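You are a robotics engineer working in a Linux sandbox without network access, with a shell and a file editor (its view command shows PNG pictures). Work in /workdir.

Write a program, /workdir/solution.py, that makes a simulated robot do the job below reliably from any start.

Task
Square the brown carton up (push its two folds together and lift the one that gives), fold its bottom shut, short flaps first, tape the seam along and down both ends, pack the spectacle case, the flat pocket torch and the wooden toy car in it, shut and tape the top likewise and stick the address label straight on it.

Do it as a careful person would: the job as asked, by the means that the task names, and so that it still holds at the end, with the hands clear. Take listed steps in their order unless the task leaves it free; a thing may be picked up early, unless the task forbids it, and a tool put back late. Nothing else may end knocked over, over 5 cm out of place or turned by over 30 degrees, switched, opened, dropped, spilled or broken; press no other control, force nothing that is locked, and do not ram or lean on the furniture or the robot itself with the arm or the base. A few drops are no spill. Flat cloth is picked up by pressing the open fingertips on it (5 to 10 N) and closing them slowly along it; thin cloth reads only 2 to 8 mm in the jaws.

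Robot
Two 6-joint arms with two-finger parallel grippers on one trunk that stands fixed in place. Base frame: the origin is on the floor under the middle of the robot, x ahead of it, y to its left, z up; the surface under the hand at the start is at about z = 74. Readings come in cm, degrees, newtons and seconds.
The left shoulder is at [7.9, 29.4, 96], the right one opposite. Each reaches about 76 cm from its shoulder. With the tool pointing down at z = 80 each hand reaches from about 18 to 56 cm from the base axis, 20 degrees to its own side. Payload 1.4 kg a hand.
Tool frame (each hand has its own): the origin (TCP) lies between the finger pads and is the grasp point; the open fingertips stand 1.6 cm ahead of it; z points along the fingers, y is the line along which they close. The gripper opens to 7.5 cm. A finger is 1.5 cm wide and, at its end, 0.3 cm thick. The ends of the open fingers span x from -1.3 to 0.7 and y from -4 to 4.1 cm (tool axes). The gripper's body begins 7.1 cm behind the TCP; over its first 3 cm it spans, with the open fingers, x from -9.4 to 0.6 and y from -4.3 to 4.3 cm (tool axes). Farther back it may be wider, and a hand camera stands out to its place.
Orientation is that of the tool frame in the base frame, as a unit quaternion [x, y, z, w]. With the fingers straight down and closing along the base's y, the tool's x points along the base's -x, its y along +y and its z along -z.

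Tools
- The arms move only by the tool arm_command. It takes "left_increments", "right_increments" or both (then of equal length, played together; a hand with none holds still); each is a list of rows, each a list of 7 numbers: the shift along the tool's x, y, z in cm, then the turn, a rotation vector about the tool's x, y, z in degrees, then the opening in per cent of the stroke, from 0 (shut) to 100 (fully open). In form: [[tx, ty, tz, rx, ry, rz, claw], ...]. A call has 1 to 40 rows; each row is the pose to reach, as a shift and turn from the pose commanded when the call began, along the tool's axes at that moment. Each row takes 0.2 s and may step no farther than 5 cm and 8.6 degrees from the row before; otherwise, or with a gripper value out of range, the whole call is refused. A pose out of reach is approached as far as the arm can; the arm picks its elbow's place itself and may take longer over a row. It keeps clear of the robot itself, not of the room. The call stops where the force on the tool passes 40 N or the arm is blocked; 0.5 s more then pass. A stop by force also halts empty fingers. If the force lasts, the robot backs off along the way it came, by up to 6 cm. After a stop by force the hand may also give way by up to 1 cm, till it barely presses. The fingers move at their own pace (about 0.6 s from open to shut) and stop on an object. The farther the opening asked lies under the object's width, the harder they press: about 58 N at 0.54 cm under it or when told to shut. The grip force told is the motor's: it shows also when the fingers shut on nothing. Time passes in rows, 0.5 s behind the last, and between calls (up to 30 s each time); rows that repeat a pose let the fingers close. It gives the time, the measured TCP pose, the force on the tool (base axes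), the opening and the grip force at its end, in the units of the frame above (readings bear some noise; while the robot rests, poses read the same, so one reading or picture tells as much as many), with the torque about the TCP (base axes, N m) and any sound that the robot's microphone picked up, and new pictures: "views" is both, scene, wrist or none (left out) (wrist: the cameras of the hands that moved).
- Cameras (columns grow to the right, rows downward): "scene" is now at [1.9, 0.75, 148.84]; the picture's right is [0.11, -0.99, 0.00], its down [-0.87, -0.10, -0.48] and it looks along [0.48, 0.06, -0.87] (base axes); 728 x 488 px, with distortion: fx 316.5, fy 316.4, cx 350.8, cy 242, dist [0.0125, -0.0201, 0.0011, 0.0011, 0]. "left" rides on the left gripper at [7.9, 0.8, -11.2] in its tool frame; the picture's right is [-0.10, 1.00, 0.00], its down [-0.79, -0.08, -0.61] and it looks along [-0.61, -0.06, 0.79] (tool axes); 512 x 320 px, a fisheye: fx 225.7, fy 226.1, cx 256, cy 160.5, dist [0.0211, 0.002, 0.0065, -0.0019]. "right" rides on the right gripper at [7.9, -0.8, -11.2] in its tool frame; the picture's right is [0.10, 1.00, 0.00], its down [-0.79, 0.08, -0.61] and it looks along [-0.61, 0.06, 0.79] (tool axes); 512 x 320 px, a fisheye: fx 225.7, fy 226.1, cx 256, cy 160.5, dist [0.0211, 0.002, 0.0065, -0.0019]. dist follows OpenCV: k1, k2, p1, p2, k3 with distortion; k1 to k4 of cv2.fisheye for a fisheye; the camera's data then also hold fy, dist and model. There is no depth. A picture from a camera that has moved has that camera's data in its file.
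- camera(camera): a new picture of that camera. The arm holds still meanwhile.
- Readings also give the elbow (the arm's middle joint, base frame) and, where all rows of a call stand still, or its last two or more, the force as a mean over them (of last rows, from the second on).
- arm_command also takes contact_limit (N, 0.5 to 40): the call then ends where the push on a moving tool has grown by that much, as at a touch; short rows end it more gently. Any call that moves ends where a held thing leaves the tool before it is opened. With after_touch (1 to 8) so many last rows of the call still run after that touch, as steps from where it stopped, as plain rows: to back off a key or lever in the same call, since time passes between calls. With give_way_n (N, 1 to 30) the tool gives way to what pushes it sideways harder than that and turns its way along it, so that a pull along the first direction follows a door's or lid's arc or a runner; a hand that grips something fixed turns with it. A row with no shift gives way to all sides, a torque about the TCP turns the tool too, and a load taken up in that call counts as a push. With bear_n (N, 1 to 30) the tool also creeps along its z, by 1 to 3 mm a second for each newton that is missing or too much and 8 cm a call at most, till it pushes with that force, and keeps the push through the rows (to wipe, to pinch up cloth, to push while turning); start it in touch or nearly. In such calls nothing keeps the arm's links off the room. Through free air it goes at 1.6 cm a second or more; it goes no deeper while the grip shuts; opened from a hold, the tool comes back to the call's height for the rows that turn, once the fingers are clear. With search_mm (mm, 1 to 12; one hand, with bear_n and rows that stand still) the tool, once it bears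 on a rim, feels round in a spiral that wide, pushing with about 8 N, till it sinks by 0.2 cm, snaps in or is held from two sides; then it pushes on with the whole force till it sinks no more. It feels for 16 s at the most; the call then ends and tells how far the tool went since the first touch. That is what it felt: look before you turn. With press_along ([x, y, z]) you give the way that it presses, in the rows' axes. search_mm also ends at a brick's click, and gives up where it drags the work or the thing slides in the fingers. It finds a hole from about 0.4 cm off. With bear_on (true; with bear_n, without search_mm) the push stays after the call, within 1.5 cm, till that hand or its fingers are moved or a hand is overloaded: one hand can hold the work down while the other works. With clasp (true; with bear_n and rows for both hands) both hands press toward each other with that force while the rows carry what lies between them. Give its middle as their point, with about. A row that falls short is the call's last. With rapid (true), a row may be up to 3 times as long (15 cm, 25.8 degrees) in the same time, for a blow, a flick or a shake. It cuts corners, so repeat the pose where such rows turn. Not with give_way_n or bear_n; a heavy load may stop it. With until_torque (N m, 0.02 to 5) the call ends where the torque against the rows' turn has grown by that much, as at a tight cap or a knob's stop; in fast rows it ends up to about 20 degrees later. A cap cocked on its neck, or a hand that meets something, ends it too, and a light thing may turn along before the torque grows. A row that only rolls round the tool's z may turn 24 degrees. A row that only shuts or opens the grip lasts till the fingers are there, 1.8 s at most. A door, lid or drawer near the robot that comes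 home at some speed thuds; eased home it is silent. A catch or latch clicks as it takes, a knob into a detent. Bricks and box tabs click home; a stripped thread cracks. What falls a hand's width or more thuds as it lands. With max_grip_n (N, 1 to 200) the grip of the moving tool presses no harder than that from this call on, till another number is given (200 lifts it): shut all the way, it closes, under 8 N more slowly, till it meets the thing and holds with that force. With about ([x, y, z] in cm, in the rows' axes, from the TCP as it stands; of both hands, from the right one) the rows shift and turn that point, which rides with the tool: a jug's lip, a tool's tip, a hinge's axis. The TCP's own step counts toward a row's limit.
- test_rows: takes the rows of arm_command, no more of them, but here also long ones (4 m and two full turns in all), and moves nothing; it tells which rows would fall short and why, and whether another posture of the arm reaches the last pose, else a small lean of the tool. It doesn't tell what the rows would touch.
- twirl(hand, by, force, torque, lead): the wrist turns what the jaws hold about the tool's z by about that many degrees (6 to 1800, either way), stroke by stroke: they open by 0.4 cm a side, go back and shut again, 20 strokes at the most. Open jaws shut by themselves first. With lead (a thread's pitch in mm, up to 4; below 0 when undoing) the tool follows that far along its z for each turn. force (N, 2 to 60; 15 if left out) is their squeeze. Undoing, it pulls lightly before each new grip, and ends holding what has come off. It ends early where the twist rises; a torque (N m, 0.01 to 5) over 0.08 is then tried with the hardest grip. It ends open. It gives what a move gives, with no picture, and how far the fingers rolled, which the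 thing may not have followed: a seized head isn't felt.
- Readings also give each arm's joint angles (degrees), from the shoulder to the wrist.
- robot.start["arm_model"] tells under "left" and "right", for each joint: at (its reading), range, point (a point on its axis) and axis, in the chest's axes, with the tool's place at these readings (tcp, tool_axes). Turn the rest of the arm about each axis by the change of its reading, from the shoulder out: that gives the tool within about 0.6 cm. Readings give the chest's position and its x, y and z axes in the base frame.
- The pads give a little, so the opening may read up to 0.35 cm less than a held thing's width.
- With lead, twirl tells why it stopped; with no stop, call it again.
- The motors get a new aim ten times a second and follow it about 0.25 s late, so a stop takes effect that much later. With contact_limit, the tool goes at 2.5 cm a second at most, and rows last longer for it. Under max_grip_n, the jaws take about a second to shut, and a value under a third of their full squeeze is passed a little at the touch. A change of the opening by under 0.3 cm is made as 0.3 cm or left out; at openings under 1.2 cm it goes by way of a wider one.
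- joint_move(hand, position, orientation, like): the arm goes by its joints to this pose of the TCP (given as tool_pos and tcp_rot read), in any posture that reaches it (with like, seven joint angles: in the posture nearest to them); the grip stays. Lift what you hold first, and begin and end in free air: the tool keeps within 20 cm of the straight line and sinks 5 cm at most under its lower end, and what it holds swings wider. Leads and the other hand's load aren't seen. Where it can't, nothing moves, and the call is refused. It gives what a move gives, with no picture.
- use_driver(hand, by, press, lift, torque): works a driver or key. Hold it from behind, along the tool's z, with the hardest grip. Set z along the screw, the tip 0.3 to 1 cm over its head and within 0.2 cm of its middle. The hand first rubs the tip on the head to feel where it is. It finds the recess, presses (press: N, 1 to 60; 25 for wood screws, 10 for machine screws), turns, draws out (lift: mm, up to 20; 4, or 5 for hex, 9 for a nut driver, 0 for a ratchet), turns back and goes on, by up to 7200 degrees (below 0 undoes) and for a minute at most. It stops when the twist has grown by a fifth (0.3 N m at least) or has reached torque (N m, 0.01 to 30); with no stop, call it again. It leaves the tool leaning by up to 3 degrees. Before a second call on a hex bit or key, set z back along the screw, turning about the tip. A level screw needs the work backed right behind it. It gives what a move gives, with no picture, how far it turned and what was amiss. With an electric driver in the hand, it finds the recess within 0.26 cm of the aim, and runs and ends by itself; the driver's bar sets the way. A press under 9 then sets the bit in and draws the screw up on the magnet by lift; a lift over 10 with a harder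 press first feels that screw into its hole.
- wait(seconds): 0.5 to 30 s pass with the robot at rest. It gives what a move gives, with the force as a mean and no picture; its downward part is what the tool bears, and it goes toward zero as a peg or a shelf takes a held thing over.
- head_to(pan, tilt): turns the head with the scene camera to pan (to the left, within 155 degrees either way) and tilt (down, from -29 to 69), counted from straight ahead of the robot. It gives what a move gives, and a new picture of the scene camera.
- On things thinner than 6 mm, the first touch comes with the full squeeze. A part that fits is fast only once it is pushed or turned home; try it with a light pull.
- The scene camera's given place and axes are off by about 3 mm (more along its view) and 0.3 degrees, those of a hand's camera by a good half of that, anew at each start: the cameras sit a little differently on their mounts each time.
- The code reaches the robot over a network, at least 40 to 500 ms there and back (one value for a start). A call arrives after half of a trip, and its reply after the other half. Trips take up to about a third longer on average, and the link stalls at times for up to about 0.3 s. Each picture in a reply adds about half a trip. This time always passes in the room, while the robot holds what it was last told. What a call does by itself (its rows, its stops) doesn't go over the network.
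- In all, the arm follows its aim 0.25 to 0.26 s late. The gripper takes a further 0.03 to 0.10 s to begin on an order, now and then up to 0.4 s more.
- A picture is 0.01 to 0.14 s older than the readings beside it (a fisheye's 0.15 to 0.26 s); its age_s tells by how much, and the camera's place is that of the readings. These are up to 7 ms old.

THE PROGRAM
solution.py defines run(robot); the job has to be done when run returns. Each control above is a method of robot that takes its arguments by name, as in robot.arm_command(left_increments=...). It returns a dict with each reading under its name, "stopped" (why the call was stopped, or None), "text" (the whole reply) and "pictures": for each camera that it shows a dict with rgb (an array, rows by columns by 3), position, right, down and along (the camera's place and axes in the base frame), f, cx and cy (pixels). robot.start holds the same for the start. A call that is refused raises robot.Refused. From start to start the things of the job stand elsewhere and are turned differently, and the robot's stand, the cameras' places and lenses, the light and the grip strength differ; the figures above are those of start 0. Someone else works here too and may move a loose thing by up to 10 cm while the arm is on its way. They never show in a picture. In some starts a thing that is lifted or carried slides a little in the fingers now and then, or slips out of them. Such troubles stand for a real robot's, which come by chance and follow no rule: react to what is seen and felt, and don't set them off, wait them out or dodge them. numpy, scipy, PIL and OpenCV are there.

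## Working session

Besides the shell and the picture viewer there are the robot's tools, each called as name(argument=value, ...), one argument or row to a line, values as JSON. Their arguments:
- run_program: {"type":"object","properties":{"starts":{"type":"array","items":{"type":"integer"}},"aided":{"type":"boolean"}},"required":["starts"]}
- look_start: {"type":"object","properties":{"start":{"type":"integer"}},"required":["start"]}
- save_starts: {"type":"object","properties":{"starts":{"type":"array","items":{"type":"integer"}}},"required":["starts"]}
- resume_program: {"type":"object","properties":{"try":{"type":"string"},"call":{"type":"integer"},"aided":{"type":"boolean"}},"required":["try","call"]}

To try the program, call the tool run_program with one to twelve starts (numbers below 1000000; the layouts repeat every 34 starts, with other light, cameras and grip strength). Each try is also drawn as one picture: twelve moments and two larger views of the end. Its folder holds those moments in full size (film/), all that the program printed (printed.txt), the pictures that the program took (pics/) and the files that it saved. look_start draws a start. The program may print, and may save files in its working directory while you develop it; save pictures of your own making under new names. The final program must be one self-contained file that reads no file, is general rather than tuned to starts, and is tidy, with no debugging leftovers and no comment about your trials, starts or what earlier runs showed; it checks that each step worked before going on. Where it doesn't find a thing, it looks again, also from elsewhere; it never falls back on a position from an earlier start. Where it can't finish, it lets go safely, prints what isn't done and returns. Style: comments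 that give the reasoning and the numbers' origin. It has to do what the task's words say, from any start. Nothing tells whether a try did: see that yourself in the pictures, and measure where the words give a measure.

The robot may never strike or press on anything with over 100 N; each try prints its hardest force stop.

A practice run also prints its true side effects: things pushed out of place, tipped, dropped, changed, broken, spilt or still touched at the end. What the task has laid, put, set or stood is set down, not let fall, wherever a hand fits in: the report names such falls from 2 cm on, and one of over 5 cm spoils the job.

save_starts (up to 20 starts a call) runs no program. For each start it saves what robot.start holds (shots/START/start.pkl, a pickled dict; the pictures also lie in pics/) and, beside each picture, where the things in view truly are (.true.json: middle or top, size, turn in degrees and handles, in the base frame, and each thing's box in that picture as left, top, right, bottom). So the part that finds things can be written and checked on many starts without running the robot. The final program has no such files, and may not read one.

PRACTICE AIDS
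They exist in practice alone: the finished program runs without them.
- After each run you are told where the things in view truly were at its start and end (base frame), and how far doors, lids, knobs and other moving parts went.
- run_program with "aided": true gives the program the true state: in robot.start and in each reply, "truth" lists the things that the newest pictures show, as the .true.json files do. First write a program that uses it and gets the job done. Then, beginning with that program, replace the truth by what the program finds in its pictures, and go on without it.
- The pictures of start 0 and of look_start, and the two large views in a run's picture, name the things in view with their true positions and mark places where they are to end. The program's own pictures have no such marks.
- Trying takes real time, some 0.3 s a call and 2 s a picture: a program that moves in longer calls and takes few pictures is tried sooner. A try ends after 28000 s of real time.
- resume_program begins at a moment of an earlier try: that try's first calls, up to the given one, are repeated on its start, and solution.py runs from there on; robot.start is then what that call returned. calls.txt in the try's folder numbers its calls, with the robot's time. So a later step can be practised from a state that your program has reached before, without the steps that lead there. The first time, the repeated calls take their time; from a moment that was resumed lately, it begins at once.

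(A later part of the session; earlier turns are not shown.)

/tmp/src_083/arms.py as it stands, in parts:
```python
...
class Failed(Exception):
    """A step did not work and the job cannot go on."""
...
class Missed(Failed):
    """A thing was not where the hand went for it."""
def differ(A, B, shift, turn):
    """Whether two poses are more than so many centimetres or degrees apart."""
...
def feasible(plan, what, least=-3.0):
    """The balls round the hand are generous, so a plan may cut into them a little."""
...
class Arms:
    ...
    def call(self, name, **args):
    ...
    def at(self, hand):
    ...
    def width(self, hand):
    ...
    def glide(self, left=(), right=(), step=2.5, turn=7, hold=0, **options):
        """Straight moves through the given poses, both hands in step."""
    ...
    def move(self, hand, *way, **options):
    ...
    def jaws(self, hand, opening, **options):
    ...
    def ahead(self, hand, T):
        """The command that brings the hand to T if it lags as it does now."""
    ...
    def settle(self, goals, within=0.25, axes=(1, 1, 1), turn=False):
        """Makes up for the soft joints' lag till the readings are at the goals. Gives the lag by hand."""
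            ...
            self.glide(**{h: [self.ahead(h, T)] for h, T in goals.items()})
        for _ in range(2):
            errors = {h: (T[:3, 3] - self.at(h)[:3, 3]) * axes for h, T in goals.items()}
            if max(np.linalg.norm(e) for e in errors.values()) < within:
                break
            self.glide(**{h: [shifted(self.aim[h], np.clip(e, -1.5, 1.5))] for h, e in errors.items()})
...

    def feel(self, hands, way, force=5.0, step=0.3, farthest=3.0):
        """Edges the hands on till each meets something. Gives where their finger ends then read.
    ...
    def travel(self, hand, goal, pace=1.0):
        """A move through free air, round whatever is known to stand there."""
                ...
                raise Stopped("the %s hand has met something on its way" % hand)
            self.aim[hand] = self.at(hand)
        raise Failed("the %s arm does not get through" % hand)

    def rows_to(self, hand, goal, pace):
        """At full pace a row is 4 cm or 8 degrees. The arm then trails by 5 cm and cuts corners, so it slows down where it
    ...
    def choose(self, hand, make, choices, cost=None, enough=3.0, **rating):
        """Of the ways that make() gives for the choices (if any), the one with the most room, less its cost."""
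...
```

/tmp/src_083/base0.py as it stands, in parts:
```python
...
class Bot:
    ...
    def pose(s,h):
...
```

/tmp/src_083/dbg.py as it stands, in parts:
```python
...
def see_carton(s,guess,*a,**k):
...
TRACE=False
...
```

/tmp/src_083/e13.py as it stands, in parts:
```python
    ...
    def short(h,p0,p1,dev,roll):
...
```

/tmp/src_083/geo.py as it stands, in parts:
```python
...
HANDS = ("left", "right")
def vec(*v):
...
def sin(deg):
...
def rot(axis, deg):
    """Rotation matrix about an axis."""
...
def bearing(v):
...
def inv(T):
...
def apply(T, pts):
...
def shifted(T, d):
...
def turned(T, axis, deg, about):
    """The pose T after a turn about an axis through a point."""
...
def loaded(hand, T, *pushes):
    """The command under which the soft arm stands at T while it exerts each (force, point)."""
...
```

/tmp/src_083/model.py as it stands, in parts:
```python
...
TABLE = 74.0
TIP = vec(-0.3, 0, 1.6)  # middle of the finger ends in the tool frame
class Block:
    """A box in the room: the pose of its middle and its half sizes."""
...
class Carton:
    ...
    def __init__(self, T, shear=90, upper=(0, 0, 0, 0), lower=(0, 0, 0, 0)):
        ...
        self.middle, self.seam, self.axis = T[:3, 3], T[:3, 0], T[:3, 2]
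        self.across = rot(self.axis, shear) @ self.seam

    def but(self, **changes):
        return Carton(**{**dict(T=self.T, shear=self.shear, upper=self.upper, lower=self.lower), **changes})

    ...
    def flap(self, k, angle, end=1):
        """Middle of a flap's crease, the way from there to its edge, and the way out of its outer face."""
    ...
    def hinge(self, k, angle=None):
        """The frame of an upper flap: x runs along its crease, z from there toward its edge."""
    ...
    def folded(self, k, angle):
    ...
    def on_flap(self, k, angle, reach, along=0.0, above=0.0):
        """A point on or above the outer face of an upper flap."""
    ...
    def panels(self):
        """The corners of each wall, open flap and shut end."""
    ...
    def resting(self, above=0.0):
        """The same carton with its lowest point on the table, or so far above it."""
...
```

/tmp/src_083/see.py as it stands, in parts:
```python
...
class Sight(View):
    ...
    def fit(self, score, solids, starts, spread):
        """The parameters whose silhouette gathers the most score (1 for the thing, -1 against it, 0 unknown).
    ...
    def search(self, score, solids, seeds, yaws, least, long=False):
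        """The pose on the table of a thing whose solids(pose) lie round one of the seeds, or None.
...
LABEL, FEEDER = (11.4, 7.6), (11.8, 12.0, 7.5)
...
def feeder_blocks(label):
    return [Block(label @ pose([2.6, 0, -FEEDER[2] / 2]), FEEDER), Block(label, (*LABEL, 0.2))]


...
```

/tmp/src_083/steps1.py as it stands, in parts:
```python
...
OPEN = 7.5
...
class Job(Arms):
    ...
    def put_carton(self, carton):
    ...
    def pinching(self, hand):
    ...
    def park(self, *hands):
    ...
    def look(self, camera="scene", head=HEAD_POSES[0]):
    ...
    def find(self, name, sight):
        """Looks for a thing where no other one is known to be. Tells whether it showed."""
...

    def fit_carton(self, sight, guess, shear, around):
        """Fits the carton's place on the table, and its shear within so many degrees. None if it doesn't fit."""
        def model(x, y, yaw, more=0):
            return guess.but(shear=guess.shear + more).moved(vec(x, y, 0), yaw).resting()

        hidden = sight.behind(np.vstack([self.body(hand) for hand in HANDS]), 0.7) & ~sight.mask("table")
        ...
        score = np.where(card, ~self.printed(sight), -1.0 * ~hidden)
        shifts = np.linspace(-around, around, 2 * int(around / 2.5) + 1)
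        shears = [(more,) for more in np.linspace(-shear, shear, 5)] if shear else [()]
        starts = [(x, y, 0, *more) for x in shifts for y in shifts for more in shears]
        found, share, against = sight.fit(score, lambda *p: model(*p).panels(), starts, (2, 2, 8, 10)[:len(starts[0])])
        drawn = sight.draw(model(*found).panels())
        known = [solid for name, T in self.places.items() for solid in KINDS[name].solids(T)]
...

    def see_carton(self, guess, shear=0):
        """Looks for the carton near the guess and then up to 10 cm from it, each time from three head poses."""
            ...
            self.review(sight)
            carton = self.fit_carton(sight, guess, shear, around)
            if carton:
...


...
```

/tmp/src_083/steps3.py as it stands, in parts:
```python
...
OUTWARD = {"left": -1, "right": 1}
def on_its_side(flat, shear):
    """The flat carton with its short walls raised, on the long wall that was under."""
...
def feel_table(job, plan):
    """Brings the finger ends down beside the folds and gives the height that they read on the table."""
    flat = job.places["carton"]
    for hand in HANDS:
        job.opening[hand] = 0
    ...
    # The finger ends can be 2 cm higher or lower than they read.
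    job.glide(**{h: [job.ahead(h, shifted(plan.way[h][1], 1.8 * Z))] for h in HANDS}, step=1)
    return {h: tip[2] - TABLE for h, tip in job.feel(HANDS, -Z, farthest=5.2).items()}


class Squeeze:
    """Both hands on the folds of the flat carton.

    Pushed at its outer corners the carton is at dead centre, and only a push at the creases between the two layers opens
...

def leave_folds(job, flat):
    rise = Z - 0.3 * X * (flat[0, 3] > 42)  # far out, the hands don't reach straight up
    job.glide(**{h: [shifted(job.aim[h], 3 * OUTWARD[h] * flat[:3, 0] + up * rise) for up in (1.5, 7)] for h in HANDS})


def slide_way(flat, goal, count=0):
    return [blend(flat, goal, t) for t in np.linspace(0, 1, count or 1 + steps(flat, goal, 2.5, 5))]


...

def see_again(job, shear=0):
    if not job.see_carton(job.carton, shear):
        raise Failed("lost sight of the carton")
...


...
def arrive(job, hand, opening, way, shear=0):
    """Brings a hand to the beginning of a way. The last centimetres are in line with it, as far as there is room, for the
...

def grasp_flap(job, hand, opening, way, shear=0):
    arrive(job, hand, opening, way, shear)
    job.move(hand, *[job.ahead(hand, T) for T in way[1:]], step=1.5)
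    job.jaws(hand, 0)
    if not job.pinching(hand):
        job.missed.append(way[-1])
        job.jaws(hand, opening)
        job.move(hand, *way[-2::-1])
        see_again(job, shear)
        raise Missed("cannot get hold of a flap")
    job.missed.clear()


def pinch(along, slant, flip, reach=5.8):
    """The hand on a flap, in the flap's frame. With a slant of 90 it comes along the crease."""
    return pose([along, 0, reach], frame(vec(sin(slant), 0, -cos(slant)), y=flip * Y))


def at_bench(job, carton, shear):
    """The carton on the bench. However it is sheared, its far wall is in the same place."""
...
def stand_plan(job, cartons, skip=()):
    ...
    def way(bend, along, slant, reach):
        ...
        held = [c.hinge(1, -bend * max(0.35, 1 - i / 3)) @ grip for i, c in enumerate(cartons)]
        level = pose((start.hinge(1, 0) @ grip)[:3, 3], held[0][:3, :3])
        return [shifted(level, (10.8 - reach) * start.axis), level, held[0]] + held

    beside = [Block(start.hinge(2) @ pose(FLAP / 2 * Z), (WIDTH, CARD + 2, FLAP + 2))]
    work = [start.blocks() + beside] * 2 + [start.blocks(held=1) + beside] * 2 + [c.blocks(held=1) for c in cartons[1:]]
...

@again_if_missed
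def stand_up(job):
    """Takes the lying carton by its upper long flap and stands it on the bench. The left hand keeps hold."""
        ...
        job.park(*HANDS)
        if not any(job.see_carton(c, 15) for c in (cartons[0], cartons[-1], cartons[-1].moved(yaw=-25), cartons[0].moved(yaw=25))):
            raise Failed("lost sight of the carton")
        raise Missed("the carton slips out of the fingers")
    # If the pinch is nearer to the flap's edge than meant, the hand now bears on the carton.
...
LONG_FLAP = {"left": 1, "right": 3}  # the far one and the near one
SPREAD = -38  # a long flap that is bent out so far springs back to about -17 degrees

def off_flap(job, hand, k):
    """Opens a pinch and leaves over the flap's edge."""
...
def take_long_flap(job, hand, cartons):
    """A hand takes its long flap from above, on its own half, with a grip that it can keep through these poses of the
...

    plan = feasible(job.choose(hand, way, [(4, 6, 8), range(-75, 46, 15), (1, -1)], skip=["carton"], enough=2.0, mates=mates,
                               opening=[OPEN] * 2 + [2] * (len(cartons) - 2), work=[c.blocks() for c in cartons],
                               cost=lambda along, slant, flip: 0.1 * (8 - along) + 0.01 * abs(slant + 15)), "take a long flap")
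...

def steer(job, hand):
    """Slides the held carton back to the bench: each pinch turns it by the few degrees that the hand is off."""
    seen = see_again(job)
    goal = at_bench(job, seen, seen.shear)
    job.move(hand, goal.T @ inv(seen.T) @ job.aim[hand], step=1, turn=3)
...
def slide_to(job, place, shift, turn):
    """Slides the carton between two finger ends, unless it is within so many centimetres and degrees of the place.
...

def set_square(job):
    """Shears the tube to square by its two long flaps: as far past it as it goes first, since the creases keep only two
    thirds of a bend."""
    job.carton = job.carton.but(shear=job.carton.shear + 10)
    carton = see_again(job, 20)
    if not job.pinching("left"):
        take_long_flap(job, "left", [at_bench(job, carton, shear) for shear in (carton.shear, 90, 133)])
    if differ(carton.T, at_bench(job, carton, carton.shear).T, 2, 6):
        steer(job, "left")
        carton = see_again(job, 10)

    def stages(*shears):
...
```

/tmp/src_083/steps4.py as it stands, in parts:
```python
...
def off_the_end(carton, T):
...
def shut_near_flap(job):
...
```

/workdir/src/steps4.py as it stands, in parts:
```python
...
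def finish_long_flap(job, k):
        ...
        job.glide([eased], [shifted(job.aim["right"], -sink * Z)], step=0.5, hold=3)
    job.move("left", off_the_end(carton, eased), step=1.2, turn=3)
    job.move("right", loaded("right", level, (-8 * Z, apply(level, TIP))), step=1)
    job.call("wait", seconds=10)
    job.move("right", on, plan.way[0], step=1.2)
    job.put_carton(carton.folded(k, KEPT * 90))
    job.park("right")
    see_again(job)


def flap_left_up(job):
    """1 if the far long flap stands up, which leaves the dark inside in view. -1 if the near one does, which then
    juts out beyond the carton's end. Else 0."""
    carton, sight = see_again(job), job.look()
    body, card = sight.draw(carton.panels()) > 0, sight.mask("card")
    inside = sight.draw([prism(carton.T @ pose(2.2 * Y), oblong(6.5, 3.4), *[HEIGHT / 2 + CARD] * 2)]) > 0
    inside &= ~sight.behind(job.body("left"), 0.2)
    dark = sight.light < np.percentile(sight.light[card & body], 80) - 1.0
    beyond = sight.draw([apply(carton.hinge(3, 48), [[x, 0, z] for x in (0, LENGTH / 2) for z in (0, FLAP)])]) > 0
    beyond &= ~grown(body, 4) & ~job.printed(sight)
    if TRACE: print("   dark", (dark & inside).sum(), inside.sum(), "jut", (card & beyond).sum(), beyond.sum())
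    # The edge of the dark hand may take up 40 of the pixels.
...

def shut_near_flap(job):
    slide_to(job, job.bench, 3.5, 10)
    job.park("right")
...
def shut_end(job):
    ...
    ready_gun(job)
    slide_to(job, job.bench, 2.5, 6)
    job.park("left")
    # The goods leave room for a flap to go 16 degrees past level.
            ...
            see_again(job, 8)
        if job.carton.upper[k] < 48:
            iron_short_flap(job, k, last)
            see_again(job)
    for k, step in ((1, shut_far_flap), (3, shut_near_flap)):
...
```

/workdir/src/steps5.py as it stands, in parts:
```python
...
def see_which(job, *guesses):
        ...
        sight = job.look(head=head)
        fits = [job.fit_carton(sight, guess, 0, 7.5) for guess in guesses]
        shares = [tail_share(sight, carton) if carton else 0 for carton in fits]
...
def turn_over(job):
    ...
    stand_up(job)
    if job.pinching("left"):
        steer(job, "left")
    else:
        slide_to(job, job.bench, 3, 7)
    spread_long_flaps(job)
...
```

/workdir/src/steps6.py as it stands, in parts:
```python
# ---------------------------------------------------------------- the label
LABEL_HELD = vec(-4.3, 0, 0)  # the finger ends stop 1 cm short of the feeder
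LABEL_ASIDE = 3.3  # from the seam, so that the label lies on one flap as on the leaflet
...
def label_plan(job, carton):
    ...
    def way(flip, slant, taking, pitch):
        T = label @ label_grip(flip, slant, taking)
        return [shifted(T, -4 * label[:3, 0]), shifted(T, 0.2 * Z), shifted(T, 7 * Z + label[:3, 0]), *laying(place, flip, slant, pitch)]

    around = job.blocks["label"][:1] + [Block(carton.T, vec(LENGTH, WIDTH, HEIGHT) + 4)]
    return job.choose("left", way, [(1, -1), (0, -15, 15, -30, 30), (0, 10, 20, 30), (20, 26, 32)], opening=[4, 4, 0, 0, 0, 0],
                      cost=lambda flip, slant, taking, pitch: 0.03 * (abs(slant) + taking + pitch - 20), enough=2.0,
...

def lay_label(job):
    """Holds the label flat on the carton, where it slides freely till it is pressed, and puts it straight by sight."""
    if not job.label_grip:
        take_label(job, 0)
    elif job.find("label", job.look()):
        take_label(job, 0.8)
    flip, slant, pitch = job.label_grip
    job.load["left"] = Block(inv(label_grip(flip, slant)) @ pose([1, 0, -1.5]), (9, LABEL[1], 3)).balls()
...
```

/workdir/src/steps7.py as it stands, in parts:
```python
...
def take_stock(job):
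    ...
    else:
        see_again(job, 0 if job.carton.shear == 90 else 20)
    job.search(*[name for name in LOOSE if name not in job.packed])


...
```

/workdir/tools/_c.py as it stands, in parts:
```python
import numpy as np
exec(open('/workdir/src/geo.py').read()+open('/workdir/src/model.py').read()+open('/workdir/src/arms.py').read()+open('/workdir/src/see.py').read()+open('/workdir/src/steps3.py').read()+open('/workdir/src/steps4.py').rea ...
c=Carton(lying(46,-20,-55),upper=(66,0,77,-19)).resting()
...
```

View /tmp/m.png

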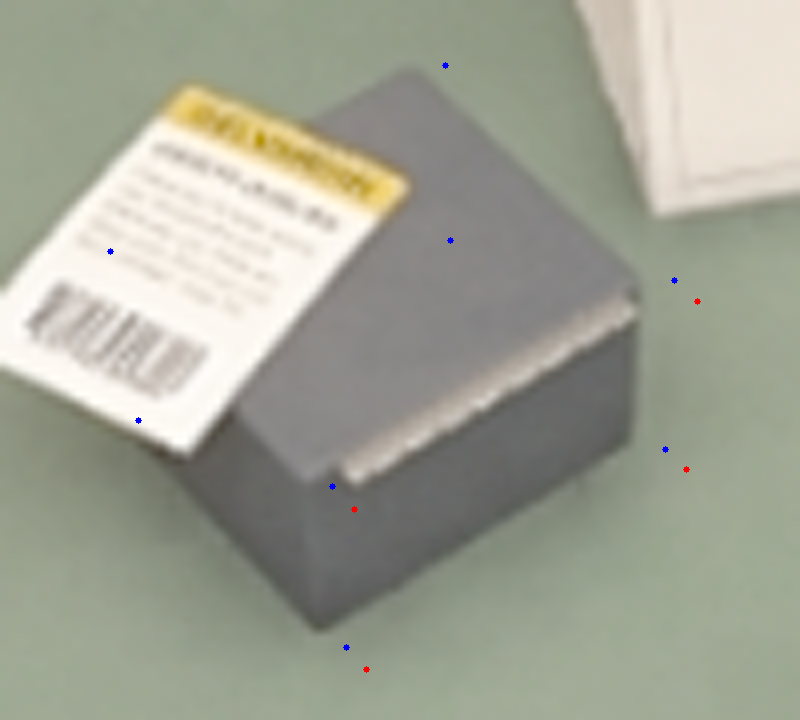

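```bash
cd /workdir; cat > /tmp/p1.py <<'E'
exec(open('/workdir/tools/ed.py').read())
# --- travel: close enough will do at a joint's limit
edit('arms.py','''            self.aim[hand] = self.at(hand)
        raise Failed("the %s arm does not get through" % hand)''','''            self.aim[hand] = self.at(hand)
        # At a joint's limit the hand stays a little short.
        if differ(self.at(hand), goal, 2 * shift, 2 * turn):
            raise Failed("the %s arm does not get through" % hand)''')
# --- fit with a tilt
edit('steps1.py','''    def fit_carton(self, sight, guess, shear, around):
        """Fits the carton's place on the table, and its shear within so many degrees. None if it doesn't fit."""
        def model(x, y, yaw, more=0):
            return guess.but(shear=guess.shear + more).moved(vec(x, y, 0), yaw).resting()
''','''    def fit_carton(self, sight, guess, around, shear=0, tilt=0):
        """Fits the carton's place on the table, and its shear and its tilt about the seam within so many degrees.
        None if it doesn't fit."""
        def model(*values):
            x, y, yaw, more, tipped = np.eye(5)[:, free] @ values
            carton = guess.but(T=turned(guess.T, guess.seam, tipped, guess.middle), shear=guess.shear + more)
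            return carton.moved(vec(x, y, 0), yaw).resting()
''','''        shifts = np.linspace(-around, around, 2 * int(around / 2.5) + 1)
        shears = [(more,) for more in np.linspace(-shear, shear, 5)] if shear else [()]
        starts = [(x, y, 0, *more) for x in shifts for y in shifts for more in shears]
        found, share, against = sight.fit(score, lambda *p: model(*p).panels(), starts, (2, 2, 8, 10)[:len(starts[0])])
''','''        free = np.flatnonzero([1, 1, 1, shear, tilt])
        shifts = np.linspace(-around, around, 2 * int(around / 2.5) + 1)
        starts = itertools.product(shifts, shifts, [0], np.unique(np.linspace(-shear, shear, 5)), np.unique([-tilt, 0]))
        found, share, against = sight.fit(score, lambda *p: model(*p).panels(), np.array(list(starts))[:, free],
                                          vec(2, 2, 8, 10, 5)[free])
''','''    def see_carton(self, guess, shear=0):''','''    def see_carton(self, guess, shear=0, tilt=0):''','self.fit_carton(sight, guess, shear, around)','self.fit_carton(sight, guess, around, shear, tilt)')
edit('steps5.py','job.fit_carton(sight, guess, 0, 7.5)','job.fit_carton(sight, guess, 7.5)')
edit('model.py','''        self.across = rot(self.axis, shear) @ self.seam
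''','''        self.across = rot(self.axis, shear) @ self.seam
        # It shears easily till a short flap has been down between the walls.
        self.soft = upper is not None and lower is not None and upper[0] < 48
''')
edit('steps3.py','''def see_again(job, shear=0):
    if not job.see_carton(job.carton, shear):''','''def see_again(job, shear=0, tilt=0):
    if not job.see_carton(job.carton, shear, tilt):''',
'''def grasp_flap(job, hand, opening, way, shear=0):
    arrive(job, hand, opening, way, shear)
    job.move(hand, *[job.ahead(hand, T) for T in way[1:]], step=1.5)
    job.jaws(hand, 0)
    if not job.pinching(hand):
        job.missed.append(way[-1])
        job.jaws(hand, opening)
        job.move(hand, *way[-2::-1])
        see_again(job, shear)
        raise Missed("cannot get hold of a flap")
''','''def grasp_flap(job, hand, opening, way, shear=0):
    """The way's second pose has the jaws round the flap. They shut halfway before they follow the rest of it."""
    arrive(job, hand, opening, way, shear)
    around, *rest = [job.ahead(hand, T) for T in way[1:]]
    job.move(hand, around, step=1.5)
    if rest:
        job.jaws(hand, opening / 2)
        job.move(hand, *rest, step=1.5)
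    job.jaws(hand, 0)
    if not job.pinching(hand):
        job.jaws(hand, opening)
        job.move(hand, *way[-2::-1])
        before = job.carton
        moved = see_again(job, 15 * before.soft).T @ inv(before.T)
        job.missed = [moved @ T for T in job.missed + way[-1:]]
        raise Missed("cannot get hold of a flap")
''',
'''        level = pose((start.hinge(1, 0) @ grip)[:3, 3], held[0][:3, :3])
        return [shifted(level, (10.8 - reach) * start.axis), level, held[0]] + held
''','''        level = pose((start.hinge(1, 0) @ grip)[:3, 3], held[0][:3, :3])
        # The tilted jaws have the lower finger farther out, and that is the one that must not miss the flap.
        return [shifted(level, (10.8 - reach) * start.axis), shifted(level, -2.5 * sin(bend) * start.axis), held[0]] + held
''',
'''        if not any(job.see_carton(c, 15) for c in (cartons[0], cartons[-1], cartons[-1].moved(yaw=-25), cartons[0].moved(yaw=25))):
            raise Failed("lost sight of the carton")
''','''        guesses = cartons[0], cartons[-1], cartons[-1].moved(yaw=-25), cartons[0].moved(yaw=25)
        if not job.carton.soft:
            see_which(job, *guesses)
        elif not any(job.see_carton(guess, 15) for guess in guesses):
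            raise Failed("lost sight of the carton")
''',
'''skip=["carton"], enough=2.0, mates=mates,
                               opening=[OPEN] * 2 + [2]''','''skip=["carton"], mates=mates,
                               opening=[OPEN] * 2 + [2]''',
'''def steer(job, hand):
    """Slides the held carton back to the bench: each pinch turns it by the few degrees that the hand is off."""
    seen = see_again(job)
''','''def steer(job, hand, shear=0, tilt=0):
    """Slides the held carton back to the bench: each pinch turns it by the few degrees that the hand is off."""
    seen = see_again(job, shear, tilt)
''',
'''    job.carton = job.carton.but(shear=job.carton.shear + 10)
    carton = see_again(job, 20)
    if not job.pinching("left"):
        take_long_flap(job, "left", [at_bench(job, carton, shear) for shear in (carton.shear, 90, 133)])
    if differ(carton.T, at_bench(job, carton, carton.shear).T, 2, 6):
        steer(job, "left")
        carton = see_again(job, 10)
''','''    if not job.pinching("left"):
        carton = see_again(job, 20)
        take_long_flap(job, "left", [at_bench(job, carton, shear) for shear in (carton.shear, 90, 133)])
    steer(job, "left", 25, TIPPED)
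    carton = see_again(job, 10)
''',
'''SPREAD = -38  #''','''TIPPED = 4  # a crease is stiffer than the carton is heavy, so one pinch holds it about so many degrees off upright
SPREAD = -38  #''',
'''def leave_folds(job, flat):
    rise = Z - 0.3 * X * (flat[0, 3] > 42)  # far out, the hands don't reach straight up
    job.glide(**{h: [shifted(job.aim[h], 3 * OUTWARD[h] * flat[:3, 0] + up * rise) for up in (1.5, 7)] for h in HANDS})
''','''def leave_folds(job, flat):
    """Outward and up. Far out, or next to the feeder, the hands come nearer as they rise."""
    def way(hand, out, nearer):
        return [shifted(job.at(hand), out * OUTWARD[hand] * flat[:3, 0] + up * (Z - nearer * X)) for up in (1.5, 4, 7)]

    job.glide(**{h: job.choose(h, partial(way, h), [(3, 1.5), (0, 0.3, 0.7)], lambda out, nearer: 0.5 * (3 - out) + nearer,
                               opening=0, skip=["carton"]).way for h in HANDS})
''',
'''    job.glide(**{h: [job.ahead(h, shifted(plan.way[h][1], 1.8 * Z))] for h in HANDS}, step=1)
    return {h: tip[2] - TABLE for h, tip in job.feel(HANDS, -Z, farthest=5.2).items()}
''','''    job.glide(**{h: [job.ahead(h, shifted(plan.way[h][1], 1.8 * Z))] for h in HANDS}, step=1)
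    felt = {h: tip[2] - TABLE for h, tip in job.feel(HANDS, -Z, farthest=5.2).items()}
    if max(felt.values()) > 2.6:
        job.missed += [plan.way[h][1] for h in HANDS if felt[h] > 2.6]
        raise Missed("a hand does not get down to the table")
    return felt
''',
'''    flat = job.places["carton"]
    if job.see_carton(on_its_side(flat, 25), shear=23)''','''    flat = job.places["carton"]
    if job.see_carton(on_its_side(flat, 25), shear=23)''',
'''def set_square(job):''','''def to_bench(job, shift, turn):
    """A clasp would shear the soft tube, so that is led by a flap."""
    if not job.carton.soft:
        slide_to(job, job.bench, shift, turn)
    elif abs(job.carton.shear - 90) > 12:
        set_square(job)
    elif differ(job.carton.T, at_bench(job, job.carton, 90).T, shift + 1, turn + 3):
        take_long_flap(job, "left", [at_bench(job, job.carton, job.carton.shear)])
        steer(job, "left")
        off_flap(job, "left", 1)
        job.park("left")
        see_again(job, 8)


def set_square(job):''')
edit('steps5.py','''    if job.pinching("left"):
        steer(job, "left")
    else:
        slide_to(job, job.bench, 3, 7)''','''    if job.pinching("left"):
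        steer(job, "left", tilt=TIPPED)
    else:
        to_bench(job, 3, 7)''')
edit('steps4.py','''    job.move("left", off_the_end(carton, eased), step=1.2, turn=3)
    job.move("right", loaded("right", level, (-8 * Z, apply(level, TIP))), step=1)
    job.call("wait", seconds=10)
    job.move("right", on, plan.way[0], step=1.2)
    job.put_carton(carton.folded(k, KEPT * 90))
    job.park("right")
    see_again(job)
''','''    job.move("left", off_the_end(carton, eased), step=1.2, turn=3)
    # The left hand may have held the carton tipped.
    job.carton = carton.folded(k, 72)
    astray = (see_again(job).on_flap(k, 90, 5.4) - carton.on_flap(k, 90, 5.4)) @ carton.across
    job.carton = job.carton.folded(k, 38)
    if abs(astray) > 1.2:
        on, level = (shifted(T, np.clip(astray, -4, 4) * carton.across) for T in (on, level))
        job.move("right", pose(level[:3, 3] * (1, 1, 0) + job.aim["right"][2, 3] * Z, level[:3, :3]), step=1)
    job.move("right", loaded("right", level, (-8 * Z, apply(level, TIP))), step=1)
    job.call("wait", seconds=10)
    pressed = job.tip("right")
    job.move("right", on, shifted(on, 5 * Z), step=1.2)
    job.park("right")
    job.carton = job.carton.folded(k, KEPT * 90)
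    # Within 3.3 cm of the crease, the push is too weak to get the flap level.
    crease, inward, _ = see_again(job).flap(k, 90)
    if TRACE: print("   astray %.1f lever %.1f" % (astray, (pressed - crease) @ inward))
    if (pressed - crease) @ inward < 3.3:
        job.put_carton(job.carton.folded(k, 42))
''','''def shut_near_flap(job):
    slide_to(job, job.bench, 3.5, 10)''','''def shut_near_flap(job):
    to_bench(job, 3.5, 10)''','''    slide_to(job, job.bench, 2.5, 6)
    job.park("left")''','''    to_bench(job, 2.5, 6)
    job.park("left")''','''        if job.carton.upper[k] < 48:
            step(job)
''','''        for _ in range(2):
            if job.carton.upper[k] < 48:
                step(job)
''')
edit('steps7.py','''    else:
        see_again(job, 0 if job.carton.shear == 90 else 20)
''','''    elif job.carton.lower is None and job.carton.upper is not None and not job.packed and max(job.carton.upper) < 20:
        upright = at_bench(job, job.carton, 90)
        upright = upright.moved((job.carton.middle - upright.middle) * (1, 1, 0), bearing(job.carton.seam) - bearing(upright.seam))
        see_which(job, upright, upright.but(T=turned(upright.T, upright.seam, 90, upright.middle)).resting())
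    else:
        see_again(job, 20 * job.carton.soft)
''')
edit('see.py','Block(label, (*LABEL, 0.2))]','Block(label, vec(*LABEL, 0) + 1)]')
swap('steps6.py','@again_if_missed\ndef take_label','def lay_label','''def feel_feeder(job, T, forward):
    """The label juts out by only 2.4 cm, and eye and hand together may be as far off. So the lower finger feels for the
    feeder's front, under the lip. Gives the pose with the finger ends 0.4 cm short of that lip, which is 0.8 cm deep."""
    T = job.ahead("left", T)
    gone = 1.8 + OPEN / 2 * abs(T[:3, 1] @ forward) - 0.75 * abs(T[:3, 0] @ forward)
    job.move("left", shifted(T, (gone - 2.3) * forward), step=1)
    tip, force = job.tip("left"), job.force("left")
    farther = (job.feel(["left"], forward, 6, farthest=4.6)["left"] - tip) @ forward - 2.3
    met = (force - job.force("left")) @ forward >= 6
    if TRACE: print("   feeder %.1f" % farther, met)
    return shifted(T, (farther + 0.6 if met else 0.6) * forward)


@again_if_missed
def take_label(job):
    """Peels the label off its feeder."""
    job.search("label")
    slide_to(job, labelling_place(job), 1.5, 10)
    job.park("right")
    label, plan = job.places["label"], feasible(label_plan(job, job.carton), "reach the label")
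    job.opening["left"] = OPEN
    job.travel("left", plan.way[0])
    if job.find("label", job.look()) and differ(job.places["label"], label, 1.2, 6):
        raise Missed("the label has moved")
    job.settle({"left": plan.way[0]}, turn=True)
    grip = feel_feeder(job, plan.way[1], label[:3, 0])
    for back in np.arange(0, 2.5, 0.6):
        job.move("left", shifted(grip, -back * label[:3, 0]), step=0.7, hold=1)
        job.jaws("left", 0)
        if job.width("left") < 0.15:
            job.label_grip = plan.choice[0], plan.choice[1], plan.choice[3]
            return job.move("left", shifted(job.aim["left"], (plan.way[2] - plan.way[1])[:3, 3]), step=0.8)
        # They have the lip between them. Opened wide, they would pull the sticky label down.
        job.jaws("left", job.width("left") + 0.8)
    job.move("left", shifted(grip, -6 * label[:3, 0]), step=0.7)
    raise Failed("cannot get hold of the label")


''')
edit('steps6.py','''    if not job.label_grip:
        take_label(job, 0)
    elif job.find("label", job.look()):
        take_label(job, 0.8)
''','''    if not job.label_grip or job.find("label", job.look()):
        take_label(job)
''','shifted(T, 0.2 * Z), shifted(T, 7 * Z + label[:3, 0])','shifted(T, 0.6 * Z), shifted(T, 7 * Z + label[:3, 0])','opening=[4, 4, 0, 0, 0, 0]','opening=[OPEN] * 2 + [0] * 4',
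'LABEL_HELD = vec(-4.3, 0, 0)  # the finger ends stop 1 cm short of the feeder','LABEL_HELD = vec(-4.3, 0, 0)  # the finger ends 1 cm short of the feeder\'s lip')
E
python3 /tmp/p1.py; cat tools/ed.py; sed -n 60,72p src/dbg.py | cut -c1-200; sed -n 78,138p src/dbg.py | cut -c1-240
```

```text
def edit(p,*pairs):
    p='/workdir/src/'+p; s=open(p).read()
    for a,b in zip(pairs[::2],pairs[1::2]):
        assert s.count(a)==1,(p,s.count(a),a)
        s=s.replace(a,b)
    open(p,'w').write(s)
def swap(p,first,after,new):
    """replace from the line starting with first up to the one starting with after"""
    p='/workdir/src/'+p; s=open(p).read(); i=s.index(first); j=s.index(after,i+1) if after else len(s)
    open(p,'w').write(s[:i]+new+s[j:])
            if n not in skip: out.append((room(b,ks),i,n))
        out.append((own_room(hand,b),i,'own')); out.append((2.5*((rest[:,2]-rest[:,3]).min()-TABLE),i,'table'))
        for n,blk in enumerate(work[i] if work else()):
            d=blk.distance(rest[:,:3])-rest[:,3]; out.append((2.5*d.min(),i,'work%d/ball%d'%(n,ids[d.argmin()])))
        if mates: out.append((between(b,mates[i]),i,'mate'))
    return '%s %s@%d=%.1f'%(hand[0],*min(out)[:0:-1],min(out)[0])
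_choose=Arms.choose
def choose(s,hand,make,choices,cost=None,enough=3.0,**k):
    p=_choose(s,hand,make,choices,cost,enough,**k)
    if p.way: WHY[id(p.way)]=(p.way,why(s,hand,p.way,**k))
    return p
Arms.choose=choose
_feasible=feasible
def state(tag=''):
    t=TRUTH; c=t.get('brown carton',{})
    g=lambda k:round(t[k]['now']) if k in t else '-'
    if c: print('   TRUTH',tag,c.get('centre'),c.get('yaw'),c.get('tilt'),'walls',*[g(k+' wall') for k in('left','back','right')],'bot',*[g(k+' bottom flap') for k in('left','right','front','back')],'top',*[g(k+' top flap') for k in('left',
def see(job,tag=''):
    if not DRY: job.look(); state(tag)
_see=Job.see_carton
def see_carton(s,guess,*a,**k):
    K=_see(s,guess,*a,**k); c=TRUTH.get('brown carton')
    if K is None: print('   carton not seen')
    elif c:
        e=min([K.side(i)[0]+.17*K.side(i)[2]-c['centre'] for i in(1,3)],key=np.linalg.norm); w=[TRUTH[n]['now'] for n in('left wall','right wall') if n in TRUTH]
        print('   seen',K.middle,round(bearing(K.seam)),round(K.shear),'moved',(K.middle-guess.middle)[:2],'err',e,round(wrap(bearing(K.seam)-c['yaw'],180)),'true shear',w[:1],'tilt',c['tilt'])
    return K
Job.see_carton=see_carton
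def traced(f,n):
    def g(job,*a,**k):
        r=f(job,*a,**k)
        if KEEP.get('plans'): see(job)
        mark('moved '+a[0] if n.startswith('move_') else n+' '+a[0] if n=='pack_good' else n); return r
    return g
for _n in 'slide_to bend_short_flap iron_short_flap spread_near_flap hold_short_flaps finish_long_flap draw_tape move_good move_gun slide_carton square_up stand_up set_square shut_end tape_seam lay_over turn_over pack_good take_label lay_la
    if _n in globals(): globals()[_n]=traced(globals()[_n],_n)
STEPS=[(w,globals()[f.__name__]) for w,f in STEPS]
TRACE=False
def true_roller(job,seam):
    if DRY or TRACE<2: return ''
    job.look(); g=TRUTH.get('blue tape gun'); G=job.at('right')@inv(TAPING_GRIP); d=vec(*g['centre'])-apply(G,[-14.15,5,0]); return vec(d@seam.way,d@cross(seam.way,Z),d[2])
def true_label(job):
    l,c=TRUTH.get('address label'),TRUTH.get('brown carton')
    return l and c and 'true yaw %.0f'%wrap(l['yaw']-c['yaw'],90)+' tilt %d z'%l['tilt']+str(l.get('foot_top_z'))
def dry_patch():
    def roller(s,job):
        p=(job.aim['right']@inv(s.grip))[:3,3]-s.top; a,z=p@s.way,p[2]
        f=sys._getframe(1).f_locals.get('stages',[(0,3)])[-1]; a,z=f[0],f[1]
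        return (END,-1,0) if a>END-.5 and z>0 else (a+2*(a<-10),1.2,0) if z>1.1 else (END*np.sign(a),z,0)
    Arms.press=lambda s,h,T,f:s.move(h,T); Seam.centre=lambda *a:0; Squeeze.slack=lambda s:-1.2; Seam.roller=roller; _d=draw_tape; Sight0=type('S',(),dict(mask=lambda s,*a:np.zeros((2,2),bool),draw=lambda s,*a:np.ones((2,2)))); _l=Job.look;
    Job.review=lambda s,sight:True; globals().update(see_which=lambda job,*g:job.put_carton(g[1]) or job.park(*HANDS),flap_left_up=lambda job:0,seam_gapes=lambda job:False,see_label=lambda job,place:place); globals().update(shows_inside=lam
def where(e):
    print('FAILED' if DRY else '   at #%d'%(len(LOG)-1),repr(e)[:100 if DRY else 0],[f'{f.name}:{f.lineno}' for f in traceback.extract_tb(e.__traceback__)[1:] if f.name not in('g','repeated','feasible','play','glide','move')])
    if DRY: raise SystemExit
def finish():
    pickle.dump(LOG,open('log.pkl','wb')); print(' '*2600)
def run(robot):
    job=Job(robot)
    try: main(job)
    except SystemExit: pass
    except Exception as e:
        print('FAILED',repr(e),[f'{f.name}:{f.lineno}' for f in traceback.extract_tb(e.__traceback__)[2:] if f.name not in('g','repeated','feasible','play','glide','move')]); KEEP['failed']=repr(e)
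    if not DRY: job.call('head_to',pan=150,tilt=-20); finish()
def probe(job,tag=''):
    see(job,tag)
    for h in HANDS: print('      ',h[0],'tip',job.tip(h),'lag',job.tip(h)-apply(job.aim[h],TIP),'F',job.force(h).round())

_follow=Squeeze.follow
def follow(s,stages,**k):
    if not KEEP.get('probe') or DRY or len(stages)<3 or stages[0][0]>stages[-1][0]: return _follow(s,stages,**k)
    for st in stages:
        _follow(s,[st],**k); j=s.job; j.look(); c=TRUTH['brown carton']; w=[TRUTH[n]['now'] for n in('left wall','right wall') if n in TRUTH]
        print('     cmd',st[0],round(st[1]),'true',w[:1],'tilt',c['tilt'],'z',c['centre'][2],'slack %.1f'%s.slack(),*[(j.tip(h)[2]-s.unloaded(h)[2]).round(1) for h in HANDS],*[j.force(h)[1:].round() for h in HANDS])
Squeeze.follow=follow
```

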